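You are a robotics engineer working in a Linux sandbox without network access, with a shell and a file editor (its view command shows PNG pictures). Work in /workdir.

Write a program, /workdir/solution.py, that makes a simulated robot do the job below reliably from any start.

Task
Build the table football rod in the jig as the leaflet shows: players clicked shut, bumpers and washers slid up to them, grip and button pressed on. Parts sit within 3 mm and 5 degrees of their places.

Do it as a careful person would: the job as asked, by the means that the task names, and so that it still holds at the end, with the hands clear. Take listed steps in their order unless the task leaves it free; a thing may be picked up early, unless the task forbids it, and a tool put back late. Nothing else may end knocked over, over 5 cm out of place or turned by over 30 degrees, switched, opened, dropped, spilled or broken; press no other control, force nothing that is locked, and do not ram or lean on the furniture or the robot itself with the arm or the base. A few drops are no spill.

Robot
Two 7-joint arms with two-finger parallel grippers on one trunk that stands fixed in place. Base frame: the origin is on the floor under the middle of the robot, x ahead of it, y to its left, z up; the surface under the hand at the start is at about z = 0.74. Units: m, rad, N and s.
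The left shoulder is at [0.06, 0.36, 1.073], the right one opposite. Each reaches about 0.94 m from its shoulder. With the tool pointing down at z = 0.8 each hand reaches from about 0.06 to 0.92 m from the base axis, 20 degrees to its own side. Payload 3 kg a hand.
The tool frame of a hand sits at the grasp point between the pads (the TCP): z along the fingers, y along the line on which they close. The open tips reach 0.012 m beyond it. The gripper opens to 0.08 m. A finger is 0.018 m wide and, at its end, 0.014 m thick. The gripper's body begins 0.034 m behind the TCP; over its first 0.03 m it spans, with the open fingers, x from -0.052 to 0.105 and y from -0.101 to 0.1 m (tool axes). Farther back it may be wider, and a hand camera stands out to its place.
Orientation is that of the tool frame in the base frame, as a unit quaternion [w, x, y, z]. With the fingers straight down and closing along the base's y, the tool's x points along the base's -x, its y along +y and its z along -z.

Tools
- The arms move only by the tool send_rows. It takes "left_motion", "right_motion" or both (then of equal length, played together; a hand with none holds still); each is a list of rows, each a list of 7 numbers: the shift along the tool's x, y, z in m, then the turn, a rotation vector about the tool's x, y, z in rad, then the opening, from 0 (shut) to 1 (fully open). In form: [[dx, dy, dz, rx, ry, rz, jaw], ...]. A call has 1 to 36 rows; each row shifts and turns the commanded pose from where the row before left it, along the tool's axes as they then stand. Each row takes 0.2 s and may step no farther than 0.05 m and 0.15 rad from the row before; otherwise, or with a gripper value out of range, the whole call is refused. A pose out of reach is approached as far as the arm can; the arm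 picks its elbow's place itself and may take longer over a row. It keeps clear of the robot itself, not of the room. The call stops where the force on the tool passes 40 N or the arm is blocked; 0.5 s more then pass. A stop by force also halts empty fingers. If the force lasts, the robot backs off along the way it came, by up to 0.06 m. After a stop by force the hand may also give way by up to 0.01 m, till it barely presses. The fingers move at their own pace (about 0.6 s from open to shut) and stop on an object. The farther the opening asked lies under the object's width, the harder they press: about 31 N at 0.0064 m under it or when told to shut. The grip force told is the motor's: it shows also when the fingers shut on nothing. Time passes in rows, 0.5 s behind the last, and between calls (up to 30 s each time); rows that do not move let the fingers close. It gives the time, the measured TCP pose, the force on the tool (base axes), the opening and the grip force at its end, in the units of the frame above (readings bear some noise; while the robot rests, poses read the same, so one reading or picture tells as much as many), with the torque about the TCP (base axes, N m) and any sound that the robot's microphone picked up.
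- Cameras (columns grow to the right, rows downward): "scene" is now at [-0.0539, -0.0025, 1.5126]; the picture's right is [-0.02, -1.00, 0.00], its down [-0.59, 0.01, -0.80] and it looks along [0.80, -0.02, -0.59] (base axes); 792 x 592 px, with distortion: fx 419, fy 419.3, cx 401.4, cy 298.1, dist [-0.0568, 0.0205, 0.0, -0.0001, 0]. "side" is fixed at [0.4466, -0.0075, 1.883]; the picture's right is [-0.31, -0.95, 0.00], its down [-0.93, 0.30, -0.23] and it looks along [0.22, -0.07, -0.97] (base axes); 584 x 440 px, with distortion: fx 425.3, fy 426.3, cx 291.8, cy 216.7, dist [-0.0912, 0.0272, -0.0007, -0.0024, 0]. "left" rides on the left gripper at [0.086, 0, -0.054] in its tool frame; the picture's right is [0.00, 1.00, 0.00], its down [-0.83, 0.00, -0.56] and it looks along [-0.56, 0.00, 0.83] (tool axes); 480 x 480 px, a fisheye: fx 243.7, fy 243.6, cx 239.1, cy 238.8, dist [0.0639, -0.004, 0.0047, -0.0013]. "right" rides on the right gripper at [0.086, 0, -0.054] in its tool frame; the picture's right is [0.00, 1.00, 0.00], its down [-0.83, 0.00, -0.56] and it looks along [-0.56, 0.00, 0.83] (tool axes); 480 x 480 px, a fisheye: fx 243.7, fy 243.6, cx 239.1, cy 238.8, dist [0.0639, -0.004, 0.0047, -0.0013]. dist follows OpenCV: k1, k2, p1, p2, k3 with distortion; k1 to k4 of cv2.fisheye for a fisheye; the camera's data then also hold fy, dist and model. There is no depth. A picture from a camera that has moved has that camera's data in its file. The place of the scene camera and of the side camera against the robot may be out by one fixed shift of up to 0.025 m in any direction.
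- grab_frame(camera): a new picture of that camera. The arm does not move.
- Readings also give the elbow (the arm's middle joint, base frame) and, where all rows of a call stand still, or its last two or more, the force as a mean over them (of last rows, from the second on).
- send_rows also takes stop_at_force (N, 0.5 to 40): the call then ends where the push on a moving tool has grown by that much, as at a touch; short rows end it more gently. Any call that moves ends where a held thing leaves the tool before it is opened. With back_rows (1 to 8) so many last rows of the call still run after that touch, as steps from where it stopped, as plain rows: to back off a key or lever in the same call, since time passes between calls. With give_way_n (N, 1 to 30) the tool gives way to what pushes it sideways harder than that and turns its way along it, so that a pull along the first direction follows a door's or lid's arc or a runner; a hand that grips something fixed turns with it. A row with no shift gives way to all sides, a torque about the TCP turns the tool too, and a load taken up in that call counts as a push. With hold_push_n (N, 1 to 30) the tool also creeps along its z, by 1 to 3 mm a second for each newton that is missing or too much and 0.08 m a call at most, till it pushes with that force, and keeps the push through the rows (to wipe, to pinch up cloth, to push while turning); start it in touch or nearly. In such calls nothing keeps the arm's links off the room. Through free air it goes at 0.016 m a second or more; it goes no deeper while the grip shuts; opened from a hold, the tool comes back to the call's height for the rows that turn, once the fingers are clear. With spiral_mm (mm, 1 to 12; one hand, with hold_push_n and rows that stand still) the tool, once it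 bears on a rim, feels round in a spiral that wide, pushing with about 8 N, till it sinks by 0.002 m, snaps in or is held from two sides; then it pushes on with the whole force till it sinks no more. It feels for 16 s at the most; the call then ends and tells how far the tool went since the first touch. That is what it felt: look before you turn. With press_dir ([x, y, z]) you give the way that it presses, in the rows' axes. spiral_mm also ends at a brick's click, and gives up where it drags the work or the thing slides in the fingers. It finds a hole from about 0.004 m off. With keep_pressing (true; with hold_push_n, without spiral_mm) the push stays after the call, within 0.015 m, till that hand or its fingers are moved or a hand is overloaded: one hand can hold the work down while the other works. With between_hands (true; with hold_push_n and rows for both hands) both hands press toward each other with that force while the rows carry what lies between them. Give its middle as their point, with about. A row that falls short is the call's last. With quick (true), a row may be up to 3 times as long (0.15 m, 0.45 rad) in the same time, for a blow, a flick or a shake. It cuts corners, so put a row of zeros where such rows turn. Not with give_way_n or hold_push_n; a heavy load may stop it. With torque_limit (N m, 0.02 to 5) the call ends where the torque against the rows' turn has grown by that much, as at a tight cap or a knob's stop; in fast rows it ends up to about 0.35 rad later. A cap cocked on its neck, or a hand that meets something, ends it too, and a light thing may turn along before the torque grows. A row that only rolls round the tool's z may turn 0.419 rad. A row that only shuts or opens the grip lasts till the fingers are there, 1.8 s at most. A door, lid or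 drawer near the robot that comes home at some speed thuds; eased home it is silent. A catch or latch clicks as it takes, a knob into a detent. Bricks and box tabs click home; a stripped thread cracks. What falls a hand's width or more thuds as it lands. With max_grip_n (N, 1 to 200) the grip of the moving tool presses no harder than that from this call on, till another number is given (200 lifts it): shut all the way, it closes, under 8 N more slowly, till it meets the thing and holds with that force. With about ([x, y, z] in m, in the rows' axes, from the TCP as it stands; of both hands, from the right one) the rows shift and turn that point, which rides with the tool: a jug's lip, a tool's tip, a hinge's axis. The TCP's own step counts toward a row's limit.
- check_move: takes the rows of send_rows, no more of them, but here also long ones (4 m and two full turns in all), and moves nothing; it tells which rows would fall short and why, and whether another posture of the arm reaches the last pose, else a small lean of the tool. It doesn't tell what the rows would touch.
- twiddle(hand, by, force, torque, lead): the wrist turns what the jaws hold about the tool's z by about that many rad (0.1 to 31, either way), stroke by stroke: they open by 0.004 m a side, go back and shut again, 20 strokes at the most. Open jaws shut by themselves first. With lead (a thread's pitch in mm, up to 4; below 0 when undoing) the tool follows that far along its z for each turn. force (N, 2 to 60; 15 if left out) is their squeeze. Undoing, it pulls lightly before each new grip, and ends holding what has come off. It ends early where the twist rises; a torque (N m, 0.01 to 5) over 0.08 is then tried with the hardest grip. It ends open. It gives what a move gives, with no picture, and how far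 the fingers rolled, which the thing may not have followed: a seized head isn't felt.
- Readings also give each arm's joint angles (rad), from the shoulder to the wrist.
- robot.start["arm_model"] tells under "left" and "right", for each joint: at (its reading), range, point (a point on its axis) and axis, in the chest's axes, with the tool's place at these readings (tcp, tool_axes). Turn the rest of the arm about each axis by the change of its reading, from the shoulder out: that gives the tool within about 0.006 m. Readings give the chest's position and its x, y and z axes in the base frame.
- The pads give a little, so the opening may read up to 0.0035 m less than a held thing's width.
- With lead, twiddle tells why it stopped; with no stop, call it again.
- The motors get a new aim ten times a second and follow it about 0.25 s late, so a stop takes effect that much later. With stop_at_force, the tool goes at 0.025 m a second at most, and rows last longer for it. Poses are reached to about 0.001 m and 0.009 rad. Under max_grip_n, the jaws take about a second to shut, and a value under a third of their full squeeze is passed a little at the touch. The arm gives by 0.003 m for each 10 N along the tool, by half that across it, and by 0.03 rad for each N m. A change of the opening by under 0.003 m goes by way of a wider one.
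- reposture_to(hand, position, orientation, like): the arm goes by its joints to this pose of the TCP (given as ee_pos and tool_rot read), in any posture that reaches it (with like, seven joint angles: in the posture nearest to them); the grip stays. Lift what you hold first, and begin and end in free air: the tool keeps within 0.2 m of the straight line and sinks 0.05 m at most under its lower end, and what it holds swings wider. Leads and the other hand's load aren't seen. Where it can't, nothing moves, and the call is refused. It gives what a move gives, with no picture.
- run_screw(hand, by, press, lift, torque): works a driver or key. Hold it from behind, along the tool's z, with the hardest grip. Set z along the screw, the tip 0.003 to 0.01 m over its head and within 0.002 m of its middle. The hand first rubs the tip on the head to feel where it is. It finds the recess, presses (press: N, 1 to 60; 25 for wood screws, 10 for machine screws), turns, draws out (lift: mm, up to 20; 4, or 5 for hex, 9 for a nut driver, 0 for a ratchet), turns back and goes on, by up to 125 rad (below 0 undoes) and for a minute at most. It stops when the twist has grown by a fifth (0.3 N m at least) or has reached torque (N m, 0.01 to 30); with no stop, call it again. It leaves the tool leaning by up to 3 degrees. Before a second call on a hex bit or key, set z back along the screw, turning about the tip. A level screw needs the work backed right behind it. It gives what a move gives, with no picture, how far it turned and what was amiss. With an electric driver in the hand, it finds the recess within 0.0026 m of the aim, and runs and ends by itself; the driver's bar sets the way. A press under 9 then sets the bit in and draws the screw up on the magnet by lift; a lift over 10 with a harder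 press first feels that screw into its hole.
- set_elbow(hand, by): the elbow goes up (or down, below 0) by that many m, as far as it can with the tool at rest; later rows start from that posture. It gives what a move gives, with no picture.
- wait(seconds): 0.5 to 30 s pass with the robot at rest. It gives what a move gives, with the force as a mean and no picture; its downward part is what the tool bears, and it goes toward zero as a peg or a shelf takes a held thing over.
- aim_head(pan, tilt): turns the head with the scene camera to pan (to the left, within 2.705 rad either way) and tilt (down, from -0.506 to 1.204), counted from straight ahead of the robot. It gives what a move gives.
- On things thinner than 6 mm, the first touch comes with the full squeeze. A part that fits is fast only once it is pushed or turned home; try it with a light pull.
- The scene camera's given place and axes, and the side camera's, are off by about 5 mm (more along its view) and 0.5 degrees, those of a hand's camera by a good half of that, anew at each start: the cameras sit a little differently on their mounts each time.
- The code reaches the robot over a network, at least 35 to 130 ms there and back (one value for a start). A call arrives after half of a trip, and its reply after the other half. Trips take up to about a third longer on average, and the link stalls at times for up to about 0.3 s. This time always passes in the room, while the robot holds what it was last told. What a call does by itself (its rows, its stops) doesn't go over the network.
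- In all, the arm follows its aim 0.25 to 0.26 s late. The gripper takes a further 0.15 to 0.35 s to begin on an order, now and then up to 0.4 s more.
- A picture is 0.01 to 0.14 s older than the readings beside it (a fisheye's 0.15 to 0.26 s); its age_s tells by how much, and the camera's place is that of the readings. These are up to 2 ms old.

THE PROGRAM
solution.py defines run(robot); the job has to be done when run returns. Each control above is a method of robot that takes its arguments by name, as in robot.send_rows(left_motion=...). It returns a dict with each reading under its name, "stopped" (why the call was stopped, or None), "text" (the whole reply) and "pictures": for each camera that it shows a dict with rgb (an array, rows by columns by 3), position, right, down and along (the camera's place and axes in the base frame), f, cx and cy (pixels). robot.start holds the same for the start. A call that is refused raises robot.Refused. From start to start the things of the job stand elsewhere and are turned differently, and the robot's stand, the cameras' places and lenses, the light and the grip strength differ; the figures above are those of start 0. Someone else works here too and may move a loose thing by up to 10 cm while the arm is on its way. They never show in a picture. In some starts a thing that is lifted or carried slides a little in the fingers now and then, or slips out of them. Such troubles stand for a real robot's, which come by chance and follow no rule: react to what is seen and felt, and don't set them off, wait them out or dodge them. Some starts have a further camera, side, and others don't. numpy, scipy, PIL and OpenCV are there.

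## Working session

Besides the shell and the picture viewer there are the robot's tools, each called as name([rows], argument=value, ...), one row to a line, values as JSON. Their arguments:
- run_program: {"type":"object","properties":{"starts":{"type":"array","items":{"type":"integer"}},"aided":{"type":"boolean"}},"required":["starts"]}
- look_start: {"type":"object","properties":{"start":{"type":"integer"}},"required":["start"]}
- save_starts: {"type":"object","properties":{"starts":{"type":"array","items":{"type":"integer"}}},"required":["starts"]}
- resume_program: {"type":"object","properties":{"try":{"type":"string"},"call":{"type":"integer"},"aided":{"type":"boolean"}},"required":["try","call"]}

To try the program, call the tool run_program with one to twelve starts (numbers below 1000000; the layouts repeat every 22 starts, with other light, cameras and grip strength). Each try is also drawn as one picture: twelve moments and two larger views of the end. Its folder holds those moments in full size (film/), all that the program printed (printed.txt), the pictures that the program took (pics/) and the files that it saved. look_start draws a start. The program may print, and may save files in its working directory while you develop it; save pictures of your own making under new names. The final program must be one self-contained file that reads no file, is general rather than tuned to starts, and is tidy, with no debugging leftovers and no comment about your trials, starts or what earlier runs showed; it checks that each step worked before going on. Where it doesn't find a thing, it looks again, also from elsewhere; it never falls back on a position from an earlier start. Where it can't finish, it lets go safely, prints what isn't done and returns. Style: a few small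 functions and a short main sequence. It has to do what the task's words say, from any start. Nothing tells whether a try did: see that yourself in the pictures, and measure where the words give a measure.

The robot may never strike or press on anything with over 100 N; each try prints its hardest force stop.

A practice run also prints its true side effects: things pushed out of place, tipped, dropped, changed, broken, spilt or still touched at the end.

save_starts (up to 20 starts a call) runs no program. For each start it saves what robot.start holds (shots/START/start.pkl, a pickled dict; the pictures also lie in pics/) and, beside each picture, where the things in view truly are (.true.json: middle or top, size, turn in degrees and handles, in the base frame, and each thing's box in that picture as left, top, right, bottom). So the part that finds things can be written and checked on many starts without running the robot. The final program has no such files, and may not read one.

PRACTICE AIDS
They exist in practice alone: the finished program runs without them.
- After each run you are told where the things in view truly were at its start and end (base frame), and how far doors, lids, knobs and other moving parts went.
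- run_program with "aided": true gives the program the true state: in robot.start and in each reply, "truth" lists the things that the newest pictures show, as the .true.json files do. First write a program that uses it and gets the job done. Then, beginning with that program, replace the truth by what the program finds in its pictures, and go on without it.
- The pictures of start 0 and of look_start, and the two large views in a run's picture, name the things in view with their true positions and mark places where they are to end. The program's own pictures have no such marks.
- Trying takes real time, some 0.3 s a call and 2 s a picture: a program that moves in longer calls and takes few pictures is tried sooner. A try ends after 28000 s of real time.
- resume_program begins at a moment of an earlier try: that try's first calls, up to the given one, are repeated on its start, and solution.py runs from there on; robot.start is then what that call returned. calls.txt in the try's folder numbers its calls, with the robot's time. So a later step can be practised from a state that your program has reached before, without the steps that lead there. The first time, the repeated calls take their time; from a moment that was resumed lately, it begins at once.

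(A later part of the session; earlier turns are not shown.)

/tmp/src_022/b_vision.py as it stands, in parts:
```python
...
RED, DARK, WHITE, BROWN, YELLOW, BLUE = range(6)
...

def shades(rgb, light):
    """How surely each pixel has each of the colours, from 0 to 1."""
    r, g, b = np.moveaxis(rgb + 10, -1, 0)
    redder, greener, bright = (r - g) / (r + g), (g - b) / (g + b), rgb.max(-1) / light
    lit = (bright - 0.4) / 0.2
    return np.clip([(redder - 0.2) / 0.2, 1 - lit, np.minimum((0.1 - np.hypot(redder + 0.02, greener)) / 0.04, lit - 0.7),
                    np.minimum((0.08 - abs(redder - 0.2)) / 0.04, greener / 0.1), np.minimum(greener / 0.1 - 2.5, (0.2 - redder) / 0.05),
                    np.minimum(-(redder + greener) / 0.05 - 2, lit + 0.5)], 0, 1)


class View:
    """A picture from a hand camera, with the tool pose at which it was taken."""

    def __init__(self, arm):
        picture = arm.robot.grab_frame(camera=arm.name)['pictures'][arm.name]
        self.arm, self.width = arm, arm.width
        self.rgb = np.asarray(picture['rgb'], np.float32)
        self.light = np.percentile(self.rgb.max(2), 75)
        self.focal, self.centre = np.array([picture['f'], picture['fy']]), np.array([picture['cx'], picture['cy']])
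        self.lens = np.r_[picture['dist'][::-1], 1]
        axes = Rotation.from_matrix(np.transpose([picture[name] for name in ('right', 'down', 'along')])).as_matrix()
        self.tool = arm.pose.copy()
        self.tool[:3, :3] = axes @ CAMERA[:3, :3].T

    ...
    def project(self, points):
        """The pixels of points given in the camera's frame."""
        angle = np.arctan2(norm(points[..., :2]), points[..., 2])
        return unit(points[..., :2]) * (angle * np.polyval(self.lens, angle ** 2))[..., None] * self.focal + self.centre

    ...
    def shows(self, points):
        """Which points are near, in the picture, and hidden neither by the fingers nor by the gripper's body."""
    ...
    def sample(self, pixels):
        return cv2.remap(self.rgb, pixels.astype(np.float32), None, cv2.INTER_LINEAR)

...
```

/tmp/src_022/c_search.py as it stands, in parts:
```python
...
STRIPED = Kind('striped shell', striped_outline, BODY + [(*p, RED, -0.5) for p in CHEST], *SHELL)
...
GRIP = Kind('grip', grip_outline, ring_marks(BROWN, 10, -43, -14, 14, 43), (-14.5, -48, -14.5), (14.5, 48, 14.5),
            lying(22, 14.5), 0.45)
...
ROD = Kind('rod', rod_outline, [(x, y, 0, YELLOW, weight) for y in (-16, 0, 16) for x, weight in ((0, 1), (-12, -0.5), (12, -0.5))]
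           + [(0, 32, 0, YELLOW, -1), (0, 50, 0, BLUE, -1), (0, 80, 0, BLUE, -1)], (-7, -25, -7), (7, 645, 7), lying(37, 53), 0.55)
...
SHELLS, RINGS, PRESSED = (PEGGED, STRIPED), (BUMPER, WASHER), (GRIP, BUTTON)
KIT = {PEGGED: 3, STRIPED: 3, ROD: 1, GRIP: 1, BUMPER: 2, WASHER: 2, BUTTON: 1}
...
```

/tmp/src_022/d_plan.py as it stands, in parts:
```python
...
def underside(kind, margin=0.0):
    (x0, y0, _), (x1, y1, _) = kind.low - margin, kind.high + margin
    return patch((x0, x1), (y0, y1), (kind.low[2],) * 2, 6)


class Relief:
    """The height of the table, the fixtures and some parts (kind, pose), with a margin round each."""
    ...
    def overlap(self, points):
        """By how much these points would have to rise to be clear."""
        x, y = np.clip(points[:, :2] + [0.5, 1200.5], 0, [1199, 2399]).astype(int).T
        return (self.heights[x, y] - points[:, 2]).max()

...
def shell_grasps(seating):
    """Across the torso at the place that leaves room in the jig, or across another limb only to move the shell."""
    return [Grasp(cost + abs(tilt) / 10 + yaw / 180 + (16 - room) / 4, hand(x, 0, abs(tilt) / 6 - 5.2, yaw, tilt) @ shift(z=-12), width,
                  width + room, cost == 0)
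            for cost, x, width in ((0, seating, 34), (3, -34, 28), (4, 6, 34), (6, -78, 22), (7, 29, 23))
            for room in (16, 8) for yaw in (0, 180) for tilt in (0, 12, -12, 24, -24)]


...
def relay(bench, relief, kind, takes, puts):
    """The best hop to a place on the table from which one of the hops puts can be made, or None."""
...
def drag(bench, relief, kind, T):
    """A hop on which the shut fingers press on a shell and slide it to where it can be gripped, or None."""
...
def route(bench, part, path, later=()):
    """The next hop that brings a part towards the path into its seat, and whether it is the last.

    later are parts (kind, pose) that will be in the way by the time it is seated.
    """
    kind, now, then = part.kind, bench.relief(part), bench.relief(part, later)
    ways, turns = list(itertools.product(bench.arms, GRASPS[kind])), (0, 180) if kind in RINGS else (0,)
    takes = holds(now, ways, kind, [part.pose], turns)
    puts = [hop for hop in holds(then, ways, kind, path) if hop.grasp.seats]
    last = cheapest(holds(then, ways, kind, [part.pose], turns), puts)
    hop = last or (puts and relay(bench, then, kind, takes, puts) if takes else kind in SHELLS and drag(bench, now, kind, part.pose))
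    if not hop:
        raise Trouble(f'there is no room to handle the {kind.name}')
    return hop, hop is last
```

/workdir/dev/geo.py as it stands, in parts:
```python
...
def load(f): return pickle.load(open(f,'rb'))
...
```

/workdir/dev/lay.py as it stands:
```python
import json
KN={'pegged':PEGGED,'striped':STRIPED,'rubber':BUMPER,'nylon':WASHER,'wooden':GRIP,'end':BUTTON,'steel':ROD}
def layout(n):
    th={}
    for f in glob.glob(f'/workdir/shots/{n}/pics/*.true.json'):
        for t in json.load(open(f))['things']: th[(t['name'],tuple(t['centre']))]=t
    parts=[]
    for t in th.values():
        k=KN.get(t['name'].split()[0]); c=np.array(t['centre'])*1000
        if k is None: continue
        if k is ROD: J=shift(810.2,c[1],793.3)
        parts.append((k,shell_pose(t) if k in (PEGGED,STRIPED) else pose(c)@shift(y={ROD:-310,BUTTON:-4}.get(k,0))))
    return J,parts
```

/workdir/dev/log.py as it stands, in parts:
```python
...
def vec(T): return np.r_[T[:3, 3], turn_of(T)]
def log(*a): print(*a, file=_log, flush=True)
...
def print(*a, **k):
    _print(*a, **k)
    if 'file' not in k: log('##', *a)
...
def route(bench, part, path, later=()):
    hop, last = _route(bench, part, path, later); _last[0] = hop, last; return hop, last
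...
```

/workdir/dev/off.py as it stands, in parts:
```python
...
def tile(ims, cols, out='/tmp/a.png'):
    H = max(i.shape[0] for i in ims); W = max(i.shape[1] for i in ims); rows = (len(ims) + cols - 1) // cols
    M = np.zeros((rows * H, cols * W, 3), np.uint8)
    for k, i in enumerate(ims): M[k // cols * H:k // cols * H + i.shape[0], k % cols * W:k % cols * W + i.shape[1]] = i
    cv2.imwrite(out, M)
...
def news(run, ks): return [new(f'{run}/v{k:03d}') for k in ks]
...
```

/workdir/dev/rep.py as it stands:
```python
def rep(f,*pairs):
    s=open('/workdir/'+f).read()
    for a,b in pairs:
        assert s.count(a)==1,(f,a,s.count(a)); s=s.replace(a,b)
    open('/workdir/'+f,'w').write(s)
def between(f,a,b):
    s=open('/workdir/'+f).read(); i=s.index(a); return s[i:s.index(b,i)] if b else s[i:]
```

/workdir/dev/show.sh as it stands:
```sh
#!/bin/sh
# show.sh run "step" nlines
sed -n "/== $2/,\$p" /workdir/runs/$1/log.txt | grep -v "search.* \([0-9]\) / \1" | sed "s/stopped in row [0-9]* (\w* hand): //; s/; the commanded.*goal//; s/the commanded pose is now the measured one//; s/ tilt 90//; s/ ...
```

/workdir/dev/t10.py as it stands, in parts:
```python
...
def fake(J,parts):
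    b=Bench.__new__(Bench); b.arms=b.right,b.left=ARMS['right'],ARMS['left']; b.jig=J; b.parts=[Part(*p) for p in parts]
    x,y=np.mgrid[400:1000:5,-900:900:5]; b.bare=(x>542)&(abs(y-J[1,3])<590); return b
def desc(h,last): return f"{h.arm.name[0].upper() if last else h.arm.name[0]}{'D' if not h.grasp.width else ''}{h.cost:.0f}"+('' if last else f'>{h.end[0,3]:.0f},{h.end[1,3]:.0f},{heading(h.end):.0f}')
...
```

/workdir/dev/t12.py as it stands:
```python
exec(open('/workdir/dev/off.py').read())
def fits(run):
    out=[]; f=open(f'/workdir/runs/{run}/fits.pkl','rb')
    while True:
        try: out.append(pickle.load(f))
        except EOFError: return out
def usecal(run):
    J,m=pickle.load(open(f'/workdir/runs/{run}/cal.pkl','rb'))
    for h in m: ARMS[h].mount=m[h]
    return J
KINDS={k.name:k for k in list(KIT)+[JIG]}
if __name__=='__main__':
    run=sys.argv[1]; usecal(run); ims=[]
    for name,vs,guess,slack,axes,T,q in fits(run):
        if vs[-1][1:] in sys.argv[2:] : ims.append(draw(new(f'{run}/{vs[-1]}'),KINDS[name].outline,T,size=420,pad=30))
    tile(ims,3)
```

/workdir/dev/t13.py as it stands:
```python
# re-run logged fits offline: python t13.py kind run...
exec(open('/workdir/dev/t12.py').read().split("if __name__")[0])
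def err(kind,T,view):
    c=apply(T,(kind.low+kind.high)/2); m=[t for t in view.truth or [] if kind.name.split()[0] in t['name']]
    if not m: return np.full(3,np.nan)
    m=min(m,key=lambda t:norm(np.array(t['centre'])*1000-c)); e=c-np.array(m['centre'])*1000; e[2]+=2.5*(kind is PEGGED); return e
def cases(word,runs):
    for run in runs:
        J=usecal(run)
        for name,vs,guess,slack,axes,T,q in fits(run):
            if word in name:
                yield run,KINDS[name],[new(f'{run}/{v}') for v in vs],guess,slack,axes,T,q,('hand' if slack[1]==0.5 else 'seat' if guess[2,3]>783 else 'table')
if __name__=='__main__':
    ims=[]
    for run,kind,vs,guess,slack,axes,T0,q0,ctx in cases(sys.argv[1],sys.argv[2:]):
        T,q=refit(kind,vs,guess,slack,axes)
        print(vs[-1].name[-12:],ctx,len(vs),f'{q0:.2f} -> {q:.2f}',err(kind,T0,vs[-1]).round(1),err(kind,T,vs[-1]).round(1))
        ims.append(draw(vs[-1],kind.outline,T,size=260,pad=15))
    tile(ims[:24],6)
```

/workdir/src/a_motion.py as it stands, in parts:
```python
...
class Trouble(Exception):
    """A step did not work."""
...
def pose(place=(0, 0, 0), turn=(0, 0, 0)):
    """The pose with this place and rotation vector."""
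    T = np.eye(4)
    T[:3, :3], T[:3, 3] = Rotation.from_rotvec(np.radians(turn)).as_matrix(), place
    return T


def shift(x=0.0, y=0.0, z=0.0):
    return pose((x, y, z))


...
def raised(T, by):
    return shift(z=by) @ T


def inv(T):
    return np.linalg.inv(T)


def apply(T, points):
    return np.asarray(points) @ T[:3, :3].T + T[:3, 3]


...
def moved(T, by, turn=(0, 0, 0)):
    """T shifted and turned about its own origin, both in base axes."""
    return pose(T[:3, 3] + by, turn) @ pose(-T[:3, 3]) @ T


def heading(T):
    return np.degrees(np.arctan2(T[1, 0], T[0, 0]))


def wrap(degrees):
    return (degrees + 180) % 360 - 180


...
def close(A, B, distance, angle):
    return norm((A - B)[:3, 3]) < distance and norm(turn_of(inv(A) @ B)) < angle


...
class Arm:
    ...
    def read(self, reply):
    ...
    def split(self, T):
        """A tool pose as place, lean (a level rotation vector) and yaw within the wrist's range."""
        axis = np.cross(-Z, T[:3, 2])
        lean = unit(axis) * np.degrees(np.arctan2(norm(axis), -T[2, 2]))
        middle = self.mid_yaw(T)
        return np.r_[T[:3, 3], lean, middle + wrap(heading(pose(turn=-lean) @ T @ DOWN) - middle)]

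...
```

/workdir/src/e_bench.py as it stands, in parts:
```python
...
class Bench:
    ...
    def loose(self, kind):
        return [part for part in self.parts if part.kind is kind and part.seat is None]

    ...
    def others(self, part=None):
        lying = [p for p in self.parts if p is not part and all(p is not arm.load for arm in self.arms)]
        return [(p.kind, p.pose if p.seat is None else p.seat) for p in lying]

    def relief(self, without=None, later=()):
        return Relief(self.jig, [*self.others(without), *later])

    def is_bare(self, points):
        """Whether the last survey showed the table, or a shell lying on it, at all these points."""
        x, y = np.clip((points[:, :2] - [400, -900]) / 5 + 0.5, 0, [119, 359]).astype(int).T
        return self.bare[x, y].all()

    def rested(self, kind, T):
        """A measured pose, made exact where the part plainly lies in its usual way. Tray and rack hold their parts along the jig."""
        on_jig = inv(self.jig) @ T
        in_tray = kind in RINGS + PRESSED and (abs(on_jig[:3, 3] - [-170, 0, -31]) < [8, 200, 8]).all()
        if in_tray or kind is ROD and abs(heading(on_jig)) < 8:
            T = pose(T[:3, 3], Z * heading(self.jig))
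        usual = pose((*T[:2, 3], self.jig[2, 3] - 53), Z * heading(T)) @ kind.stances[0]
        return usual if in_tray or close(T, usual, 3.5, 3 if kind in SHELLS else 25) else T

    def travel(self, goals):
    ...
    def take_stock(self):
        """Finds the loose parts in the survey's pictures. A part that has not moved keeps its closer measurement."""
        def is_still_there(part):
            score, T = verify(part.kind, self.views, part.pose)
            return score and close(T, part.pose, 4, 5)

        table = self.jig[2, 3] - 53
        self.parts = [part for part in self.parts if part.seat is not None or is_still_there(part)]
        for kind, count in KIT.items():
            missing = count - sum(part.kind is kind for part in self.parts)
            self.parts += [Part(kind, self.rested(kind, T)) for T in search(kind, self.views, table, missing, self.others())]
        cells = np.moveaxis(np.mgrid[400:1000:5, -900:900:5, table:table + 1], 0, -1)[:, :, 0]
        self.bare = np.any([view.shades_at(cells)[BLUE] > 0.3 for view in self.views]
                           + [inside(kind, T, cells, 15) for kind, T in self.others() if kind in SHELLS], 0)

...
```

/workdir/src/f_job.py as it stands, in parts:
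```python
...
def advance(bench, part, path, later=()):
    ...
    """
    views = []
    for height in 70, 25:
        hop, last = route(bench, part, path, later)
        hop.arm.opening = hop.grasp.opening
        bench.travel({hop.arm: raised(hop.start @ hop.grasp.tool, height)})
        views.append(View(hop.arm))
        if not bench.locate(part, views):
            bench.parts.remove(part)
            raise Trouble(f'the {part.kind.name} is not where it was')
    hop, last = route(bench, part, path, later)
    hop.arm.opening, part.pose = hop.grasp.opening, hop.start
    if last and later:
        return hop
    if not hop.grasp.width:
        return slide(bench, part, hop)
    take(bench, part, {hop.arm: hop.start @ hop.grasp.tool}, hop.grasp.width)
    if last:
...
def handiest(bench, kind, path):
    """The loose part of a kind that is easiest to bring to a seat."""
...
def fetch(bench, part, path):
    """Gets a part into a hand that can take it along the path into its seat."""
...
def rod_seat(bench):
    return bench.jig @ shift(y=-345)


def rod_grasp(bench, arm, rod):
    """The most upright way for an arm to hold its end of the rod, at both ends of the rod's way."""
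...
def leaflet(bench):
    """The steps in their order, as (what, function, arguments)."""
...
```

View /workdir/runs/025_start29/film.png

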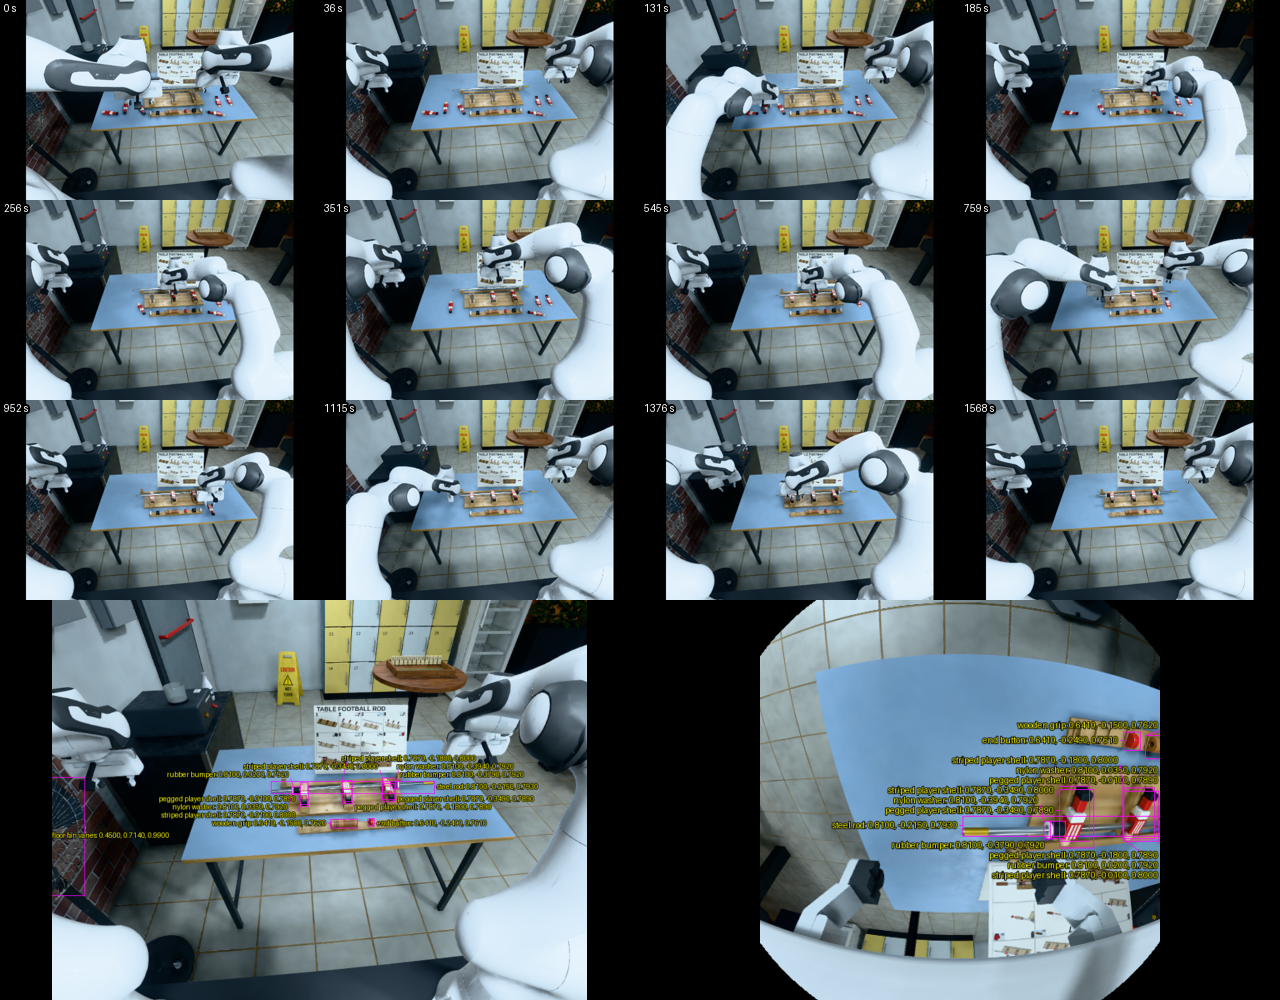

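```bash
cd /workdir && cat > dev/t18.py <<'E'
# colours of each kind's marks at the true places in the first survey: python t18.py run...
exec(open('/workdir/dev/t13.py').read().split("if __name__=='__main__':\n    ims")[0])
for run in sys.argv[1:]:
    J=usecal(run); views=news(run,range(4)); out=[]
    P={'grip':J@shift(-169,30,-31),'tray':J@shift(-169,100,-45-10),'button':J@shift(-169,-72,-32),'table':J@shift(-130,0,-53)}
    for name,pts in (('grip',GRIP.marks[:16,:3]),('table',np.array([[0,y,0] for y in range(-100,100,20)]))):
        p=apply(P[name],pts); cols=[]
        for v in views:
            ok=v.shows(p); cols+=list(v.sample(v.project(apply(inv(v.camera),p))[None])[0][ok])
        c=np.array(cols); r,g,b=(c+10).T
        out.append(f'{name} {np.median(c,0).round()} redder {np.percentile((r-g)/(r+g),[15,50,85])} greener {np.percentile((g-b)/(g+b),[15,50,85])}')
    print(run[4:],*out)
E
python3 dev/t18.py $(ls runs | grep "^02[025]_")| sed 's/  */ /g'; grep -h "hop .* open \(3[0689]\|31\|44\) " runs/02[0-5]_*/log.txt | sed 's/  */ /g' | cut -c1-110
```

```text
start0 grip [143. 97. 50.] redder [0.15 0.18 0.2 ] greener [0.14 0.25 0.36] table [ 97. 127. 155.] redder [-0.13 -0.12 -0.11] greener [-0.1 -0.09 -0.09]
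start14 grip [150. 113. 66.] redder [0.12 0.16 0.2 ] greener [0.15 0.24 0.38] table [110. 148. 177.] redder [-0.14 -0.14 -0.13] greener [-0.09 -0.09 -0.08]
start3 grip [176. 131. 81.] redder [0.1 0.15 0.18] greener [0.09 0.21 0.31] table [134. 186. 238.] redder [-0.16 -0.15 -0.14] greener [-0.12 -0.11 -0.11]
start4 grip [150. 104. 57.] redder [0.13 0.16 0.19] greener [0.13 0.22 0.33] table [ 98. 133. 167.] redder [-0.15 -0.14 -0.13] greener [-0.12 -0.11 -0.1 ]
start5 grip [138. 92. 55.] redder [0.14 0.17 0.2 ] greener [0.1 0.2 0.33] table [101. 134. 174.] redder [-0.14 -0.13 -0.13] greener [-0.13 -0.12 -0.11]
start6 grip [164. 113. 70.] redder [0.14 0.18 0.2 ] greener [0.12 0.22 0.28] table [104. 137. 177.] redder [-0.13 -0.13 -0.12] greener [-0.12 -0.11 -0.11]
start8 grip [158. 108. 70.] redder [0.14 0.17 0.2 ] greener [0.12 0.2 0.28] table [110. 141. 178.] redder [-0.13 -0.13 -0.11] greener [-0.12 -0.11 -0.11]
start9 grip [146. 98. 53.] redder [0.13 0.18 0.21] greener [0.15 0.24 0.37] table [ 98. 131. 164.] redder [-0.14 -0.13 -0.13] greener [-0.12 -0.11 -0.1 ]
start3 grip [170. 127. 78.] redder [0.11 0.16 0.17] greener [0.1 0.21 0.31] table [134. 186. 238.] redder [-0.16 -0.15 -0.14] greener [-0.12 -0.11 -0.11]
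start4 grip [149. 103. 59.] redder [0.13 0.16 0.19] greener [0.13 0.22 0.33] table [ 98. 133. 168.] redder [-0.15 -0.14 -0.13] greener [-0.12 -0.11 -0.1 ]
start5 grip [138. 94. 60.] redder [0.14 0.17 0.2 ] greener [0.1 0.19 0.32] table [100. 133. 174.] redder [-0.14 -0.13 -0.13] greener [-0.13 -0.13 -0.11]
start8 grip [162. 109. 71.] redder [0.14 0.17 0.2 ] greener [0.11 0.2 0.29] table [110. 143. 180.] redder [-0.13 -0.13 -0.12] greener [-0.12 -0.11 -0.11]
start29 grip [152. 116. 78.] redder [0.09 0.12 0.16] greener [0.09 0.17 0.29] table [108. 153. 192.] redder [-0.17 -0.17 -0.16] greener [-0.12 -0.11 -0.11]
start30 grip [137. 89. 51.] redder [0.14 0.19 0.22] greener [0.11 0.24 0.34] table [ 97. 124. 155.] redder [-0.12 -0.12 -0.11] greener [-0.11 -0.11 -0.1 ]
start31 grip [158. 108. 72.] redder [0.12 0.16 0.21] greener [0.12 0.2 0.33] table [109. 141. 174.] redder [-0.14 -0.13 -0.11] greener [-0.11 -0.11 -0.09]
start32 grip [149. 100. 58.] redder [0.14 0.17 0.2 ] greener [0.13 0.22 0.3 ] table [ 98. 130. 164.] redder [-0.14 -0.13 -0.12] greener [-0.11 -0.11 -0.1 ]
start33 grip [152. 107. 68.] redder [0.13 0.16 0.19] greener [0.13 0.21 0.31] table [ 99. 135. 172.] redder [-0.14 -0.14 -0.13] greener [-0.12 -0.11 -0.11]
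start35 grip [163. 119. 73.] redder [0.13 0.16 0.19] greener [0.13 0.19 0.25] table [112. 148. 182.] redder [-0.14 -0.13 -0.11] greener [-0.11 -0.1 -0.1 ]
start37 grip [147. 103. 65.] redder [0.13 0.16 0.21] greener [0.13 0.22 0.31] table [104. 144. 184.] redder [-0.16 -0.15 -0.12] greener [-0.13 -0.12 -0.1 ]
start38 grip [138. 96. 63.] redder [0.12 0.16 0.2 ] greener [0.11 0.19 0.36] table [ 98. 130. 166.] redder [-0.14 -0.14 -0.13] greener [-0.12 -0.11 -0.11]
start39 grip [142. 95. 52.] redder [0.14 0.19 0.22] greener [0.13 0.26 0.38] table [ 95. 124. 156.] redder [-0.13 -0.12 -0.12] greener [-0.11 -0.11 -0.11]
start40 grip [125. 86. 47.] redder [0.13 0.18 0.2 ] greener [0.11 0.25 0.35] table [ 75. 104. 134.] redder [-0.15 -0.14 -0.14] greener [-0.12 -0.12 -0.12]
start41 grip [175. 121. 70.] redder [0.14 0.17 0.19] greener [0.13 0.24 0.28] table [116. 153. 194.] redder [-0.13 -0.13 -0.12] greener [-0.12 -0.11 -0.1 ]
start42 grip [173. 117. 70.] redder [0.13 0.16 0.19] greener [0.12 0.24 0.34] table [117. 154. 186.] redder [-0.14 -0.13 -0.12] greener [-0.1 -0.1 -0.07]
 hop left via cost 18.1 open 44 [857. 155. 756. 10. -22. 0. 25.] -> [756. 120. 756. 0. -24. 0. 0.]
 hop right via cost 20.3 open 44 [ 704. -406. 757. 0. -24. 0. 1.] -> [ 656. -400. 757. 0. -24. 0. 0.]
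 hop right via cost 20.3 open 44 [ 705. -405. 757. 0. -24. 0. 1.] -> [ 656. -400. 757. 0. -24. 0. 0.]
 hop right via cost 20.3 open 44 [ 705. -405. 757. 0. -24. 0. 0.] -> [ 656. -400. 757. 0. -24. 0. 0.]
 hop right via cost 20.3 open 44 [ 705. -405. 757. 0. -24. 0. 0.] -> [ 656. -400. 757. 0. -24. 0. 0.]
 hop right via cost 20.1 open 44 [ 704. -404. 757. 0. -24. 0. 0.] -> [616. 120. 757. 0. -24. 0. 0.]
 hop left via cost 10.1 open 44 [ 729. 151. 753. -0. 0. 0. -146.] -> [621. 120. 753. 0. -0. 0. 0.]
 hop right via cost 20.1 open 44 [ 704. -406. 757. 0. -24. 0. 1.] -> [ 676. -400. 757. 0. -24. 0. -0.]
 hop left via cost 10.1 open 44 [ 729. 151. 753. -0. 0. 0. -146.] -> [621. 120. 753. 0. -0. 0. 0.]
 hop left via cost 20.7 open 39 [754. 98. 753. 0. -0. 0. 23.] -> [784. 160. 753. 0. -0. 0. -0.]
 hop right via cost 21.9 open 39 [ 674. -447. 753. 0. 0. -0. 172.] -> [ 665. -411. 753. 0. -0. 0. 90.]
 hop right via cost 21.9 open 39 [ 674. -448. 753. 0. 0. -0. 173.] -> [ 665. -411. 753. 0. -0. 0. 90.]
 hop right via cost 21.9 open 39 [ 675. -448. 753. 0. 0. -0. 173.] -> [ 665. -411. 753. 0. -0. 0. 90.]
 hop right via cost 21.9 open 39 [ 677. -448. 753. 0. 0. -0. 173.] -> [ 665. -411. 753. 0. -0. 0. 90.]
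 hop left via cost 10.1 open 44 [ 729. 151. 754. 0. -0. 0. -146.] -> [621. 120. 754. 0. -0. 0. 0.]
 hop right via cost 15.7 open 36 [583. -25. 754. -0. -0. 0. 95.] -> [621. 120. 754. 0. -0. 0. 0.]
 hop left via cost 7.6 open 44 [734. 347. 754. -0. -0. 0. -25.] -> [741. 360. 754. 0. -0. 0. -0.]
 hop right via cost 26.8 open 39 [ 842. -535. 756. -24. 1. 0. 89.] -> [ 755. -594. 756. 24. -0. 0. -90.]
```

```bash
cd /workdir && cat > dev/t19.py <<'E'
# a logged bench state: python t19.py run n
exec(open('/workdir/dev/t10.py').read().split("if __name__")[0])
def state(run,n):
    J=pickle.load(open(f'/workdir/runs/{run}/cal.pkl','rb'))[0]; parts,bare,_=pickle.load(open(f'/workdir/runs/{run}/state{n}.pkl','rb'))
    K={k.name:k for k in KIT}; b=fake(J,[(K[k],T) for k,T,s in parts]); b.bare=bare
    for p,(k,T,s) in zip(b.parts,parts): p.seat=s
    return b
def picture(b,later=()):
    h=b.relief(None,later).heights[500:1000,450:1950]; im=cv2.applyColorMap(np.clip((h-738)*3.5,0,255).astype(np.uint8),cv2.COLORMAP_TURBO)
    bare=cv2.resize(b.bare.astype(np.uint8),None,fx=5,fy=5,interpolation=0)[100:600,150:1650]; im[(bare==0)&(h<742)]=90
    return im[::-1,::-1]
if __name__=='__main__':
    ims=[]
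    for a in sys.argv[1:]:
        run,n=a.split(':'); b=state(run,n); ims.append(cv2.resize(picture(b),None,fx=.7,fy=.7))
        print(a,*[(p.kind.name[:3],np.r_[p.pose[:3,3],heading(p.pose)].round()) for p in b.parts if p.seat is None and p.kind in SHELLS+(ROD,)])
    tile(ims,1)
E
python3 dev/t19.py 025_start40:2 025_start37:1 | sed 's/array//g; s/  */ /g'; sh dev/show.sh 025_start40 "left pegged" 24 170
```

```text
025_start40:2 ('str', ([ 691., -457., 747., 10.])) ('str', ([ 618., -573., 743., -141.])) ('str', ([ 843., -404., 747., 20.])) ('rod', ([ 906., -441., 777., 0.]))
025_start37:1 ('str', ([ 746., -441., 748., -0.])) ('str', ([ 575., -160., 748., 90.])) ('str', ([ 604., -491., 748., 164.])) ('rod', ([ 903., -441., 778., -180.]))
== left pegged shell (call 144, real 482s) [14 57 6 62 -5 61 20] [10 19 -31 107 12 57 -26]
 fit pegged [v039] q1.00 [804.7 280. 746.6] d [-0.2 0.2 -0.4 0.2 -0. 0.3] err [-0.2 -0.7 0.1] 0.3 tilt 0
 fit pegged [v039, v040] q1.00 [804.6 280. 746.6] d [-0. 0. -0.3 0.1 -0.2 -0. ] err [-0.3 -0.6 0.1] 0.2 tilt 0
 hop left last cost 2.6 open 50 [796. 292. 755. -10. -7. 0. -53.] -> [795. 40. 795. 0. -12. 0. 0.]
 creep c154 l [-0. -0. -25.] False off [-0.3 0. -0.3] w50.5 F [-0.2 0.2 0.1]
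 c157 t292 l [795.3 80.6 818.1] w0.0 F [-0.7 -2.3 1.2] {} the held thing left the tool; 
## left pegged shell: the held thing left the tool; 
 state1
 fit pegged [v045] q1.00 [809.2 180.2 746.6] d [-0.3 0.2 -0.3 -0.1 -0.2 -0.1] err [0. -0.7 0. ] -0.4 tilt 0
 fit pegged [v045, v046] q1.00 [809.2 180.3 746.5] d [0.3 -0. -0.5 -0.1 -0.2 0. ] err [0. -0.6 -0.1] -0.4 tilt 0
 hop left last cost 2.6 open 50 [795. 184. 755. -3. -12. 0. -15.] -> [795. 40. 795. 0. -12. 0. 0.]
 creep c176 l [-0. -0. -25.] False off [0.1 0.5 0.5] w49.8 F [-0.2 1.3 0.4]
 fit pegged [v047] q0.89 [810.8 44.2 815.4] d [0. 0.1 0.2 0.2 -0.2 -0.3] err [-0.2 0.1 -0.2] 0.2 tilt 0
 c186 t336 l [795.4 39.5 795.4] w33.3 F [0.4 1.2 -0.3] {stop_a: 5} STOP 
 c187 t337 l [795.8 39.5 795.4] w33.3 F [-0.5 -0.4 0.3] {stop_a: 5} STOP 
 creep c187 l [-0. -0. -20.] True off [0.6 -0.7 3.8] w33.3 F [-0.5 -0.4 0.3]
 gap -0.2
 fit pegged [v048, v049] q0.91 [809.9 39.7 787. ] d [-0. -0.5 0. 0.1 -0. -0. ] err [-0.1 -0.3 0.5] 0.0 tilt 0
== room for the rod (call 192, real 597s) [-17 17 -2 107 1 56 -19] [41 59 -25 66 21 48 16]
## room for the rod: there is no room to handle the striped shell
 state2
## room for the rod: there is no room to handle the striped shell
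 state3
## room for the rod: there is no room to handle the striped shell
```

View /tmp/a.png

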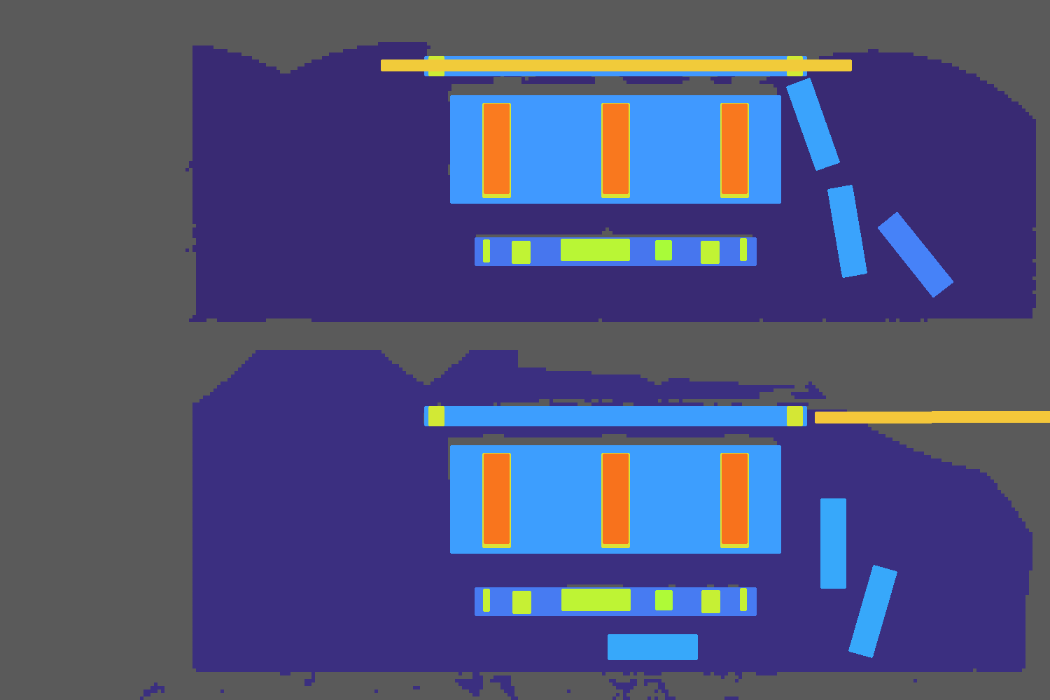

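```bash
cd /workdir && nproc && cat dev/lay.py && python3 - <<'E'
exec(open('dev/rep.py').read())
rep('src/b_vision.py' if 'def shades' in open('src/b_vision.py').read() else 'src/a_motion.py',
("np.minimum((0.08 - abs(redder - 0.2)) / 0.04, greener / 0.1)","np.minimum((0.09 - abs(redder - 0.18)) / 0.04, greener / 0.1)"),
("""class View:
""","""def balanced(rgb):
    \"\"\"A picture without its colour cast, judged by the blue of the table.\"\"\"
    table = rgb[shades(rgb, 1)[BLUE] > 0.9]
    return rgb * np.float32([0.74, 1, 1.265] / np.median(table / table[:, 1:2].clip(1), 0)) if len(table) > 10000 else rgb


class View:
"""),
("self.rgb = np.asarray(picture['rgb'], np.float32)","self.rgb = balanced(np.asarray(picture['rgb'], np.float32))"))
rep('src/e_bench.py',("kind is ROD and abs(heading(on_jig)) < 8:","kind is ROD and abs(wrap(2 * heading(on_jig))) < 16:"))
rep('src/d_plan.py',(", (6, -78, 22), (7, 29, 23))",", (6, -78, 22))"))
E
python3 dev/t18.py 025_start29 025_start30 022_start3 025_start42 025_start40| sed 's/  */ /g'; python3 dev/t14.py 025_start29:0 025_start29:78 025_start29:82:8
```

```text
2
import json
KN={'pegged':PEGGED,'striped':STRIPED,'rubber':BUMPER,'nylon':WASHER,'wooden':GRIP,'end':BUTTON,'steel':ROD}
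def layout(n):
    th={}
    for f in glob.glob(f'/workdir/shots/{n}/pics/*.true.json'):
        for t in json.load(open(f))['things']: th[(t['name'],tuple(t['centre']))]=t
    parts=[]
    for t in th.values():
        k=KN.get(t['name'].split()[0]); c=np.array(t['centre'])*1000
        if k is None: continue
        if k is ROD: J=shift(810.2,c[1],793.3)
        parts.append((k,shell_pose(t) if k in (PEGGED,STRIPED) else pose(c)@shift(y={ROD:-310,BUTTON:-4}.get(k,0))))
    return J,parts
start29 grip [163. 116. 78.] redder [0.12 0.15 0.18] greener [0.1 0.17 0.29] table [113. 153. 190.] redder [-0.14 -0.14 -0.13] greener [-0.11 -0.11 -0.11]
start30 grip [135. 89. 50.] redder [0.13 0.18 0.21] greener [0.12 0.25 0.35] table [ 96. 124. 153.] redder [-0.13 -0.13 -0.12] greener [-0.11 -0.1 -0.1 ]
start3 grip [175. 127. 78.] redder [0.12 0.17 0.19] greener [0.1 0.21 0.31] table [138. 186. 237.] redder [-0.14 -0.14 -0.13] greener [-0.12 -0.11 -0.11]
start42 grip [173. 117. 72.] redder [0.12 0.16 0.19] greener [0.12 0.23 0.32] table [115. 154. 194.] redder [-0.14 -0.13 -0.13] greener [-0.11 -0.11 -0.1 ]
start40 grip [126. 86. 45.] redder [0.14 0.19 0.21] greener [0.12 0.26 0.36] table [ 75. 104. 131.] redder [-0.15 -0.14 -0.13] greener [-0.11 -0.11 -0.1 ]
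025_start29:0 13 13 pe0.4 pe0.5 pe0.7 st1.9 st2.2 st1.0 ro1.7 gr2.1 bu0.6 bu0.5 wa2.4 wa1.1 bu0.9
025_start29:78 11 26 pe129.1 pe0.6 pe4.8 st48.5 ro14.1 gr2.1 bu0.5 bu0.6 wa2.2 wa0.8 bu0.6
025_start29:82:8 9 69 pe127.5 pe1.2 ro2.7 gr0.3 bu0.8 bu0.7 wa0.5 wa1.6 bu1.2
```

```bash
cd /workdir && cat > dev/t20.py <<'E'
# planner Monte-Carlo on the shells: python t20.py first last
exec(open('/workdir/dev/t19.py').read().split("if __name__")[0])
from multiprocessing import Pool
def nudge(b,p,rng):
    for _ in range(50):
        a=rng.uniform(0,6.28); T=moved(p.pose,rng.uniform(40,100)*np.array([np.cos(a),np.sin(a),0]))
        foot=apply(T,underside(p.kind,6)); r=Relief(b.jig,[o for o in b.others(p) if o[0] is not ROD])
        if r.overlap(foot)<1 and b.is_bare(foot) and foot[:,0].max()<900: p.pose=T; return
def trial(n):
    rng=np.random.default_rng(n); J,parts=layout(n%22); out=[]; t=time.time()
    b=fake(J,[(k,moved(T,rng.uniform(-1.5,1.5,3)*[1,1,k not in SHELLS],rng.uniform(-2,2)*Z*(k is not ROD))) for k,T in parts])
    when=[rng.integers(1,9) if n>=44 else 0]; seen=set()
    def fake_advance(bench,part,path,later=()):
        hop,last=route(bench,part,path,later)
        if id(part) not in seen or rng.random()<.3:
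            seen.add(id(part)); part.pose=moved(part.pose,rng.uniform(-1,1,3)*[1,1,0],rng.uniform(-1,1)*Z)
        when[0]-=1
        if when[0]==0: nudge(b,part,rng); out.append('*'); raise Trouble('moved')
        hop,last=route(bench,part,path,later)
        if last and later: return hop
        out.append(desc(hop,last).split('>')[0]); part.pose=hop.end
        return hop if last else None
    globals()['advance']=fake_advance
    for what,f,*a in leaflet(b)[:8]:
        for attempt in range(3):
            try:
                if f is seat_rod:
                    r=b.loose(ROD)[0]; [rod_grasp(b,x,r) for x in b.arms]; r.pose=r.seat=rod_seat(b); out.append('rod')
                elif f is seat_shell:
                    p=handiest(b,a[0],[a[1]]); fetch(b,p,[a[1]]); p.seat=a[1]
                else: f(b,*a)
                out.append('|'); break
            except Trouble as e: why=str(e)
        else:
            cv2.imwrite(f'/tmp/f{n}.png',cv2.resize(picture(b),None,fx=.4,fy=.4)); return n,False,f'{what}: {why} '+' '.join(out),time.time()-t
    return n,True,' '.join(out),time.time()-t
if __name__=='__main__':
    ns=range(int(sys.argv[1]),int(sys.argv[2])) if len(sys.argv)==3 else list(map(int,sys.argv[2:]))
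    with Pool(2) as P: R=P.map(trial,ns,1)
    for n,ok,s,t in R:
        if not ok or 'D' in s: print(n,n%22,'ok' if ok else 'FAIL',s,round(t))
    print(sum(r[1] for r in R),'of',len(R),'mean s',np.mean([r[3] for r in R]))
    F=[cv2.imread(f'/tmp/f{r[0]}.png') for r in R if not r[1]]
    if F: tile(F[:10],2)
E
time OMP_NUM_THREADS=1 python3 dev/t20.py 0 88
```

```text
Traceback (most recent call last):
  File "/workdir/dev/t20.py", line 2, in <module>
    exec(open('/workdir/dev/t19.py').read().split("if __name__")[0])
    ~~~~^^^^^^^^^^^^^^^^^^^^^^^^^^^^^^^^^^^^^^^^^^^^^^^^^^^^^^^^^^^^
  File "<string>", line 2
    exec(open('/workdir/dev/t10.py').read().split("
                                                  ^
SyntaxError: unterminated string literal (detected at line 2)

real	0m0.030s
user	0m0.022s
sys	0m0.007s
```

```bash
cd /workdir && sed -i '2s/.*/exec(open("\/workdir\/dev\/t19.py").read().rsplit("if __name__",1)[0])/' dev/t20.py && time OMP_NUM_THREADS=1 timeout 570 python3 dev/t20.py 0 66
```

```text
2 2 ok R4 | l6 R1 | l7 L3 | rD0 r6 | rod | R0 | R2 | R6 | 6
20 20 ok R0 | l5 R1 | L3 | rD0 r4 | rod | R0 | R0 | r12 R4 | 7
21 21 ok R0 | l5 R1 | L3 | rD0 r6 | rod | R0 | R0 | R4 | 5
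24 2 ok R4 | l6 R1 | l7 L3 | rD0 r6 | rod | R0 | R2 | R6 | 6
33 11 ok R0 | l5 R1 | L3 | rD0 r7 | rod | R0 | R0 | R4 | 7
42 20 ok R0 | l5 R1 | L3 | rD0 r6 | rod | R0 | R0 | r13 R4 | 7
43 21 ok R0 | l5 R1 | L3 | rD0 r6 | rod | R0 | R0 | R4 | 5
46 2 ok * R0 | l6 R1 | l7 L3 | rD0 r6 | rod | R0 | R2 | R6 | 7
64 20 ok R0 | l5 R1 | L3 | rD0 * | rod | R0 | R2 | r13 R4 | 7
65 21 ok * R2 | l5 R1 | L3 | rD0 r6 | rod | R0 | R0 | R4 | 7
66 of 66 mean s 6.58678468429681
real	3m39.017s
user	7m4.979s
sys	0m4.675s
```

```bash
cd /workdir && cat > /tmp/q.py <<'E'
exec(open("/workdir/dev/t19.py").read().rsplit("if __name__",1)[0])
for n in (2,7):
  b=state('025_start40',n); seats=[b.jig@shift(0,y,6.5) for y in (-170,0,170)]
  later=[(ROD,rod_seat(b))]+[(STRIPED,raised(s,-13)) for s in seats]
  for p in b.loose(STRIPED):
    try: print(vec(p.pose),desc(*route(b,p,seats[1:2],later)))
    except Trouble as e: print(vec(p.pose),e)
E
python3 /tmp/q.py; grep -h "search stripe" runs/025_start40/log.txt | cut -c1-150
```

```text
[ 691.45 -457.01  746.93    0.      0.      9.66] R0
[ 617.56 -572.74  743.3    -0.     -0.13 -141.29] there is no room to handle the striped shell
[ 843.44 -404.15  746.93    0.      0.     19.8 ] r17>675,-400,0
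[ 691.45 -457.01  746.93    0.      0.      9.66] R0
[ 617.56 -572.74  743.3    -0.     -0.13 -141.29] there is no room to handle the striped shell
[ 843.44 -404.15  746.93    0.      0.     19.8 ] r17>675,-400,0
  search stripe v000 4 3 / 3 [ 691. -457.  746.   10.] [ 618. -573.  743. -141.] [ 843. -404.  746.   20.]
```

```bash
cd /workdir && python3 - <<'E'
exec(open('dev/rep.py').read())
rep('src/e_bench.py',
(between('src/e_bench.py','        """Finds the loose parts in the survey','        for kind, count in KIT'),'''        """Finds the loose parts in the survey's pictures, and where the table is bare."""
        table = self.jig[2, 3] - 53
        self.parts = [part for part in self.parts if part.seat is not None]
'''),
("""        return usual if in_tray or close(T, usual, 3.5, 3 if kind in SHELLS else 25) else T
""","""        sunk = kind in SHELLS and T[2, 3] < usual[2, 3]
        return usual if in_tray or sunk or close(T, usual, 3.5, 3 if kind in SHELLS else 25) else T
"""))
rep('src/f_job.py',("            bench.parts.remove(part)\n",""))
rep('src/d_plan.py',("    hop = last or (puts and relay(bench, then, kind, takes, puts) if takes else kind in SHELLS and drag(bench, now, kind, part.pose))\n",
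"    hop = last or takes and puts and relay(bench, then, kind, takes, puts) or kind in SHELLS and drag(bench, now, kind, part.pose)\n"))
E
cat > dev/sum.py <<'E'
# short summary of runs: python sum.py 020
import sys,glob,re,pickle,numpy as np
for d in sorted(glob.glob(f'/workdir/runs/{sys.argv[1]}_*')):
    L=open(d+'/log.txt').read().split('\n'); out=[]; step=''; lifted=False
    for l in L:
        if l.startswith('=='): step=l[3:].split(' (')[0]; real=l.split('real ')[1].split(')')[0]
        if l.startswith('  hop'): lifted=True
        m=re.match(r"  fit (\w+) \['v\d+'\] q(\S+) .*? d \[(.*?)\]",l)
        if m and lifted:
            d6=np.array(m[3].split(),float); lifted=False
            if abs(d6[:3]).max()>2.2 or abs(d6[4])>3.6: out.append(f'{step}: SLID {d6[[0,2,4]]} q{m[2]}')
        if l.startswith('   c') and ('thud' in l or 'left the tool' in l): out.append(f'{step}: DROP {l.split()[0]}')
        if l.startswith('   c') and 'pop' in l: out.append(f'{step}: POP {l.split()[0]}')
        if 'spiral' in l: out.append(f'{step}: spiral')
        if l.startswith('  thread False') or 'unwound' in l: out.append(f'{step}: {l.strip()[:14]}')
        if '40 N' in l and l.startswith('   c'): out.append(f'{step}: 40N {l.split()[0]}')
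    print(d[14:],real,'|',' | '.join(out))
E
python3 dev/sum.py 025; python3 dev/sum.py 022; sh dev/show.sh 025_start42 "room for" 12 170;  sh dev/show.sh 025_start29 "left pegged" 8 170
```

```text
025_start29 2456s | middle pegged shell: SLID [-0.1  1.  -7.5] q0.79 | left pegged shell: SLID [-0.2  1.  -4. ] q0.75 | left striped shell: 40N c370 | left striped shell: 40N c469
025_start30 1686s | 
025_start31 1824s | 
025_start32 1728s | 
025_start33 1698s | room for the rod: SLID [ 2.1 -1.   0.1] q0.97
025_start35 1684s | 
025_start37 1787s | right washer: SLID [0.1 2.7 0.1] q0.47 | left washer: SLID [0.4 2.6 0.1] q0.78
025_start38 1840s | right striped shell: SLID [-6.7  2.6 -2.1] q0.41 | right striped shell: spiral | left striped shell: spiral
025_start39 1774s | middle pegged shell: SLID [ 4.2 -2.5  0.8] q0.64 | middle pegged shell: spiral
025_start40 783s | left pegged shell: DROP c157
025_start41 1651s | right pegged shell: SLID [-0.   0.9 -4.7] q0.92
025_start42 1864s | 
022_start3 1924s | 
022_start4 1994s | middle striped shell: SLID [-0.9  2.3 -3.5] q0.63
022_start5 1226s | middle pegged shell: SLID [ 3.5 -2.   0.1] q0.61
022_start8 757s | 
== room for the rod (call 131, real 430s) [-15 17 -4 108 2 56 -20] [30 57 -9 66 4 47 24]
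 fit stripe [v032] q0.93 [775.4 -463.8 745.3] d [-1. -0.3 -1.2 0.5 -0.8 -0.1] err [0.8 0.4 -0.3] 0.0 tilt 0
 fit stripe [v032, v033] q0.87 [775.5 -463.9 745.3] d [0.6 0. -1.2 -0.1 -0.9 0.1] err [0.9 0.4 -0.3] 0.1 tilt 0
 hop right via cost 5.9 open 50 [794. -460. 753. 0. -0. 0. 13.] -> [686. -400. 753. 0. 0. -0. 180.]
 creep c141 r [-0. -0. -25.] False off [-0.2 -1. -0.1] w50.3 F [0.1 0.4 -0.5]
 fit stripe [v034] q0.72 [704.7 -399. 775.2] d [-0.4 0.1 0.3 -0.4 -1.5 -0.2] err [-1.3 -0. 0.7] 0.1 tilt 0
 c152 t264 r [685.3 -400.3 753.1] w33.3 F [0.5 -0.2 0.8] {stop_a: 5} STOP 
 c153 t266 r [685.6 -399.9 753.1] w33.3 F [0.3 0.2 -0.1] {stop_a: 5} STOP 
 creep c153 r [-0. -0. -20.] True off [-0. -0. 4.2] w33.3 F [0.3 0.2 -0.1]
 gap 0.2
 fit stripe [v035] q1.00 [841.7 -569. 745.9] d [-2.4 0.6 -0.6 0.1 0. 0.8] err [0.2 -1. -0.1] -0.2 tilt 0
 fit stripe [v035, v036] q1.00 [841.4 -568.9 746.4] d [0.1 -0.1 -0.1 0.2 -0.2 -0.2] err [-0.2 -0.9 0.4] -0.4 tilt 0
== left pegged shell (call 140, real 504s) [8 61 10 54 -7 73 16] [8 19 -29 107 11 57 -26]
 fit pegged [v038] q1.00 [727.2 86.2 746.1] d [-0.4 0.5 -0.5 0.5 0.3 0.1] err [0.1 0.2 -0.4] 0.1 tilt 0
 fit pegged [v038, v039] q1.00 [727.2 86.3 746.2] d [-0. 0.1 -0.4 0.7 0. -0. ] err [0. 0.2 -0.4] 0.1 tilt 0
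 hop left via cost 20.7 open 39 [754. 98. 753. 0. -0. 0. 23.] -> [784. 160. 753. 0. -0. 0. -0.]
 creep c150 l [-0. -0. -25.] False off [0.6 0.9 -0.1] w38.2 F [0.2 0.1 0.3]
 fit pegged [v040] q0.96 [754.2 160.2 775.5] d [0. 0.2 0.6 0.1 -0.7 0.5] err [-0.8 -0.5 -0.2] 0.4 tilt 0
 c161 t305 l [784.3 160.3 752.5] w20.7 F [-0.2 0.2 1. ] {stop_a: 5} STOP 
 c162 t306 l [784.5 160.3 752.5] w20.7 F [0.2 -0.1 -0.4] {stop_a: 5} STOP 
```

```bash
cd /workdir && time OMP_NUM_THREADS=1 timeout 570 python3 dev/t20.py 66 206 | grep -v " ok "
```

```text
140 of 140 mean s 6.770911335945129
real	7m56.033s
user	15m28.340s
sys	0m10.585s
```

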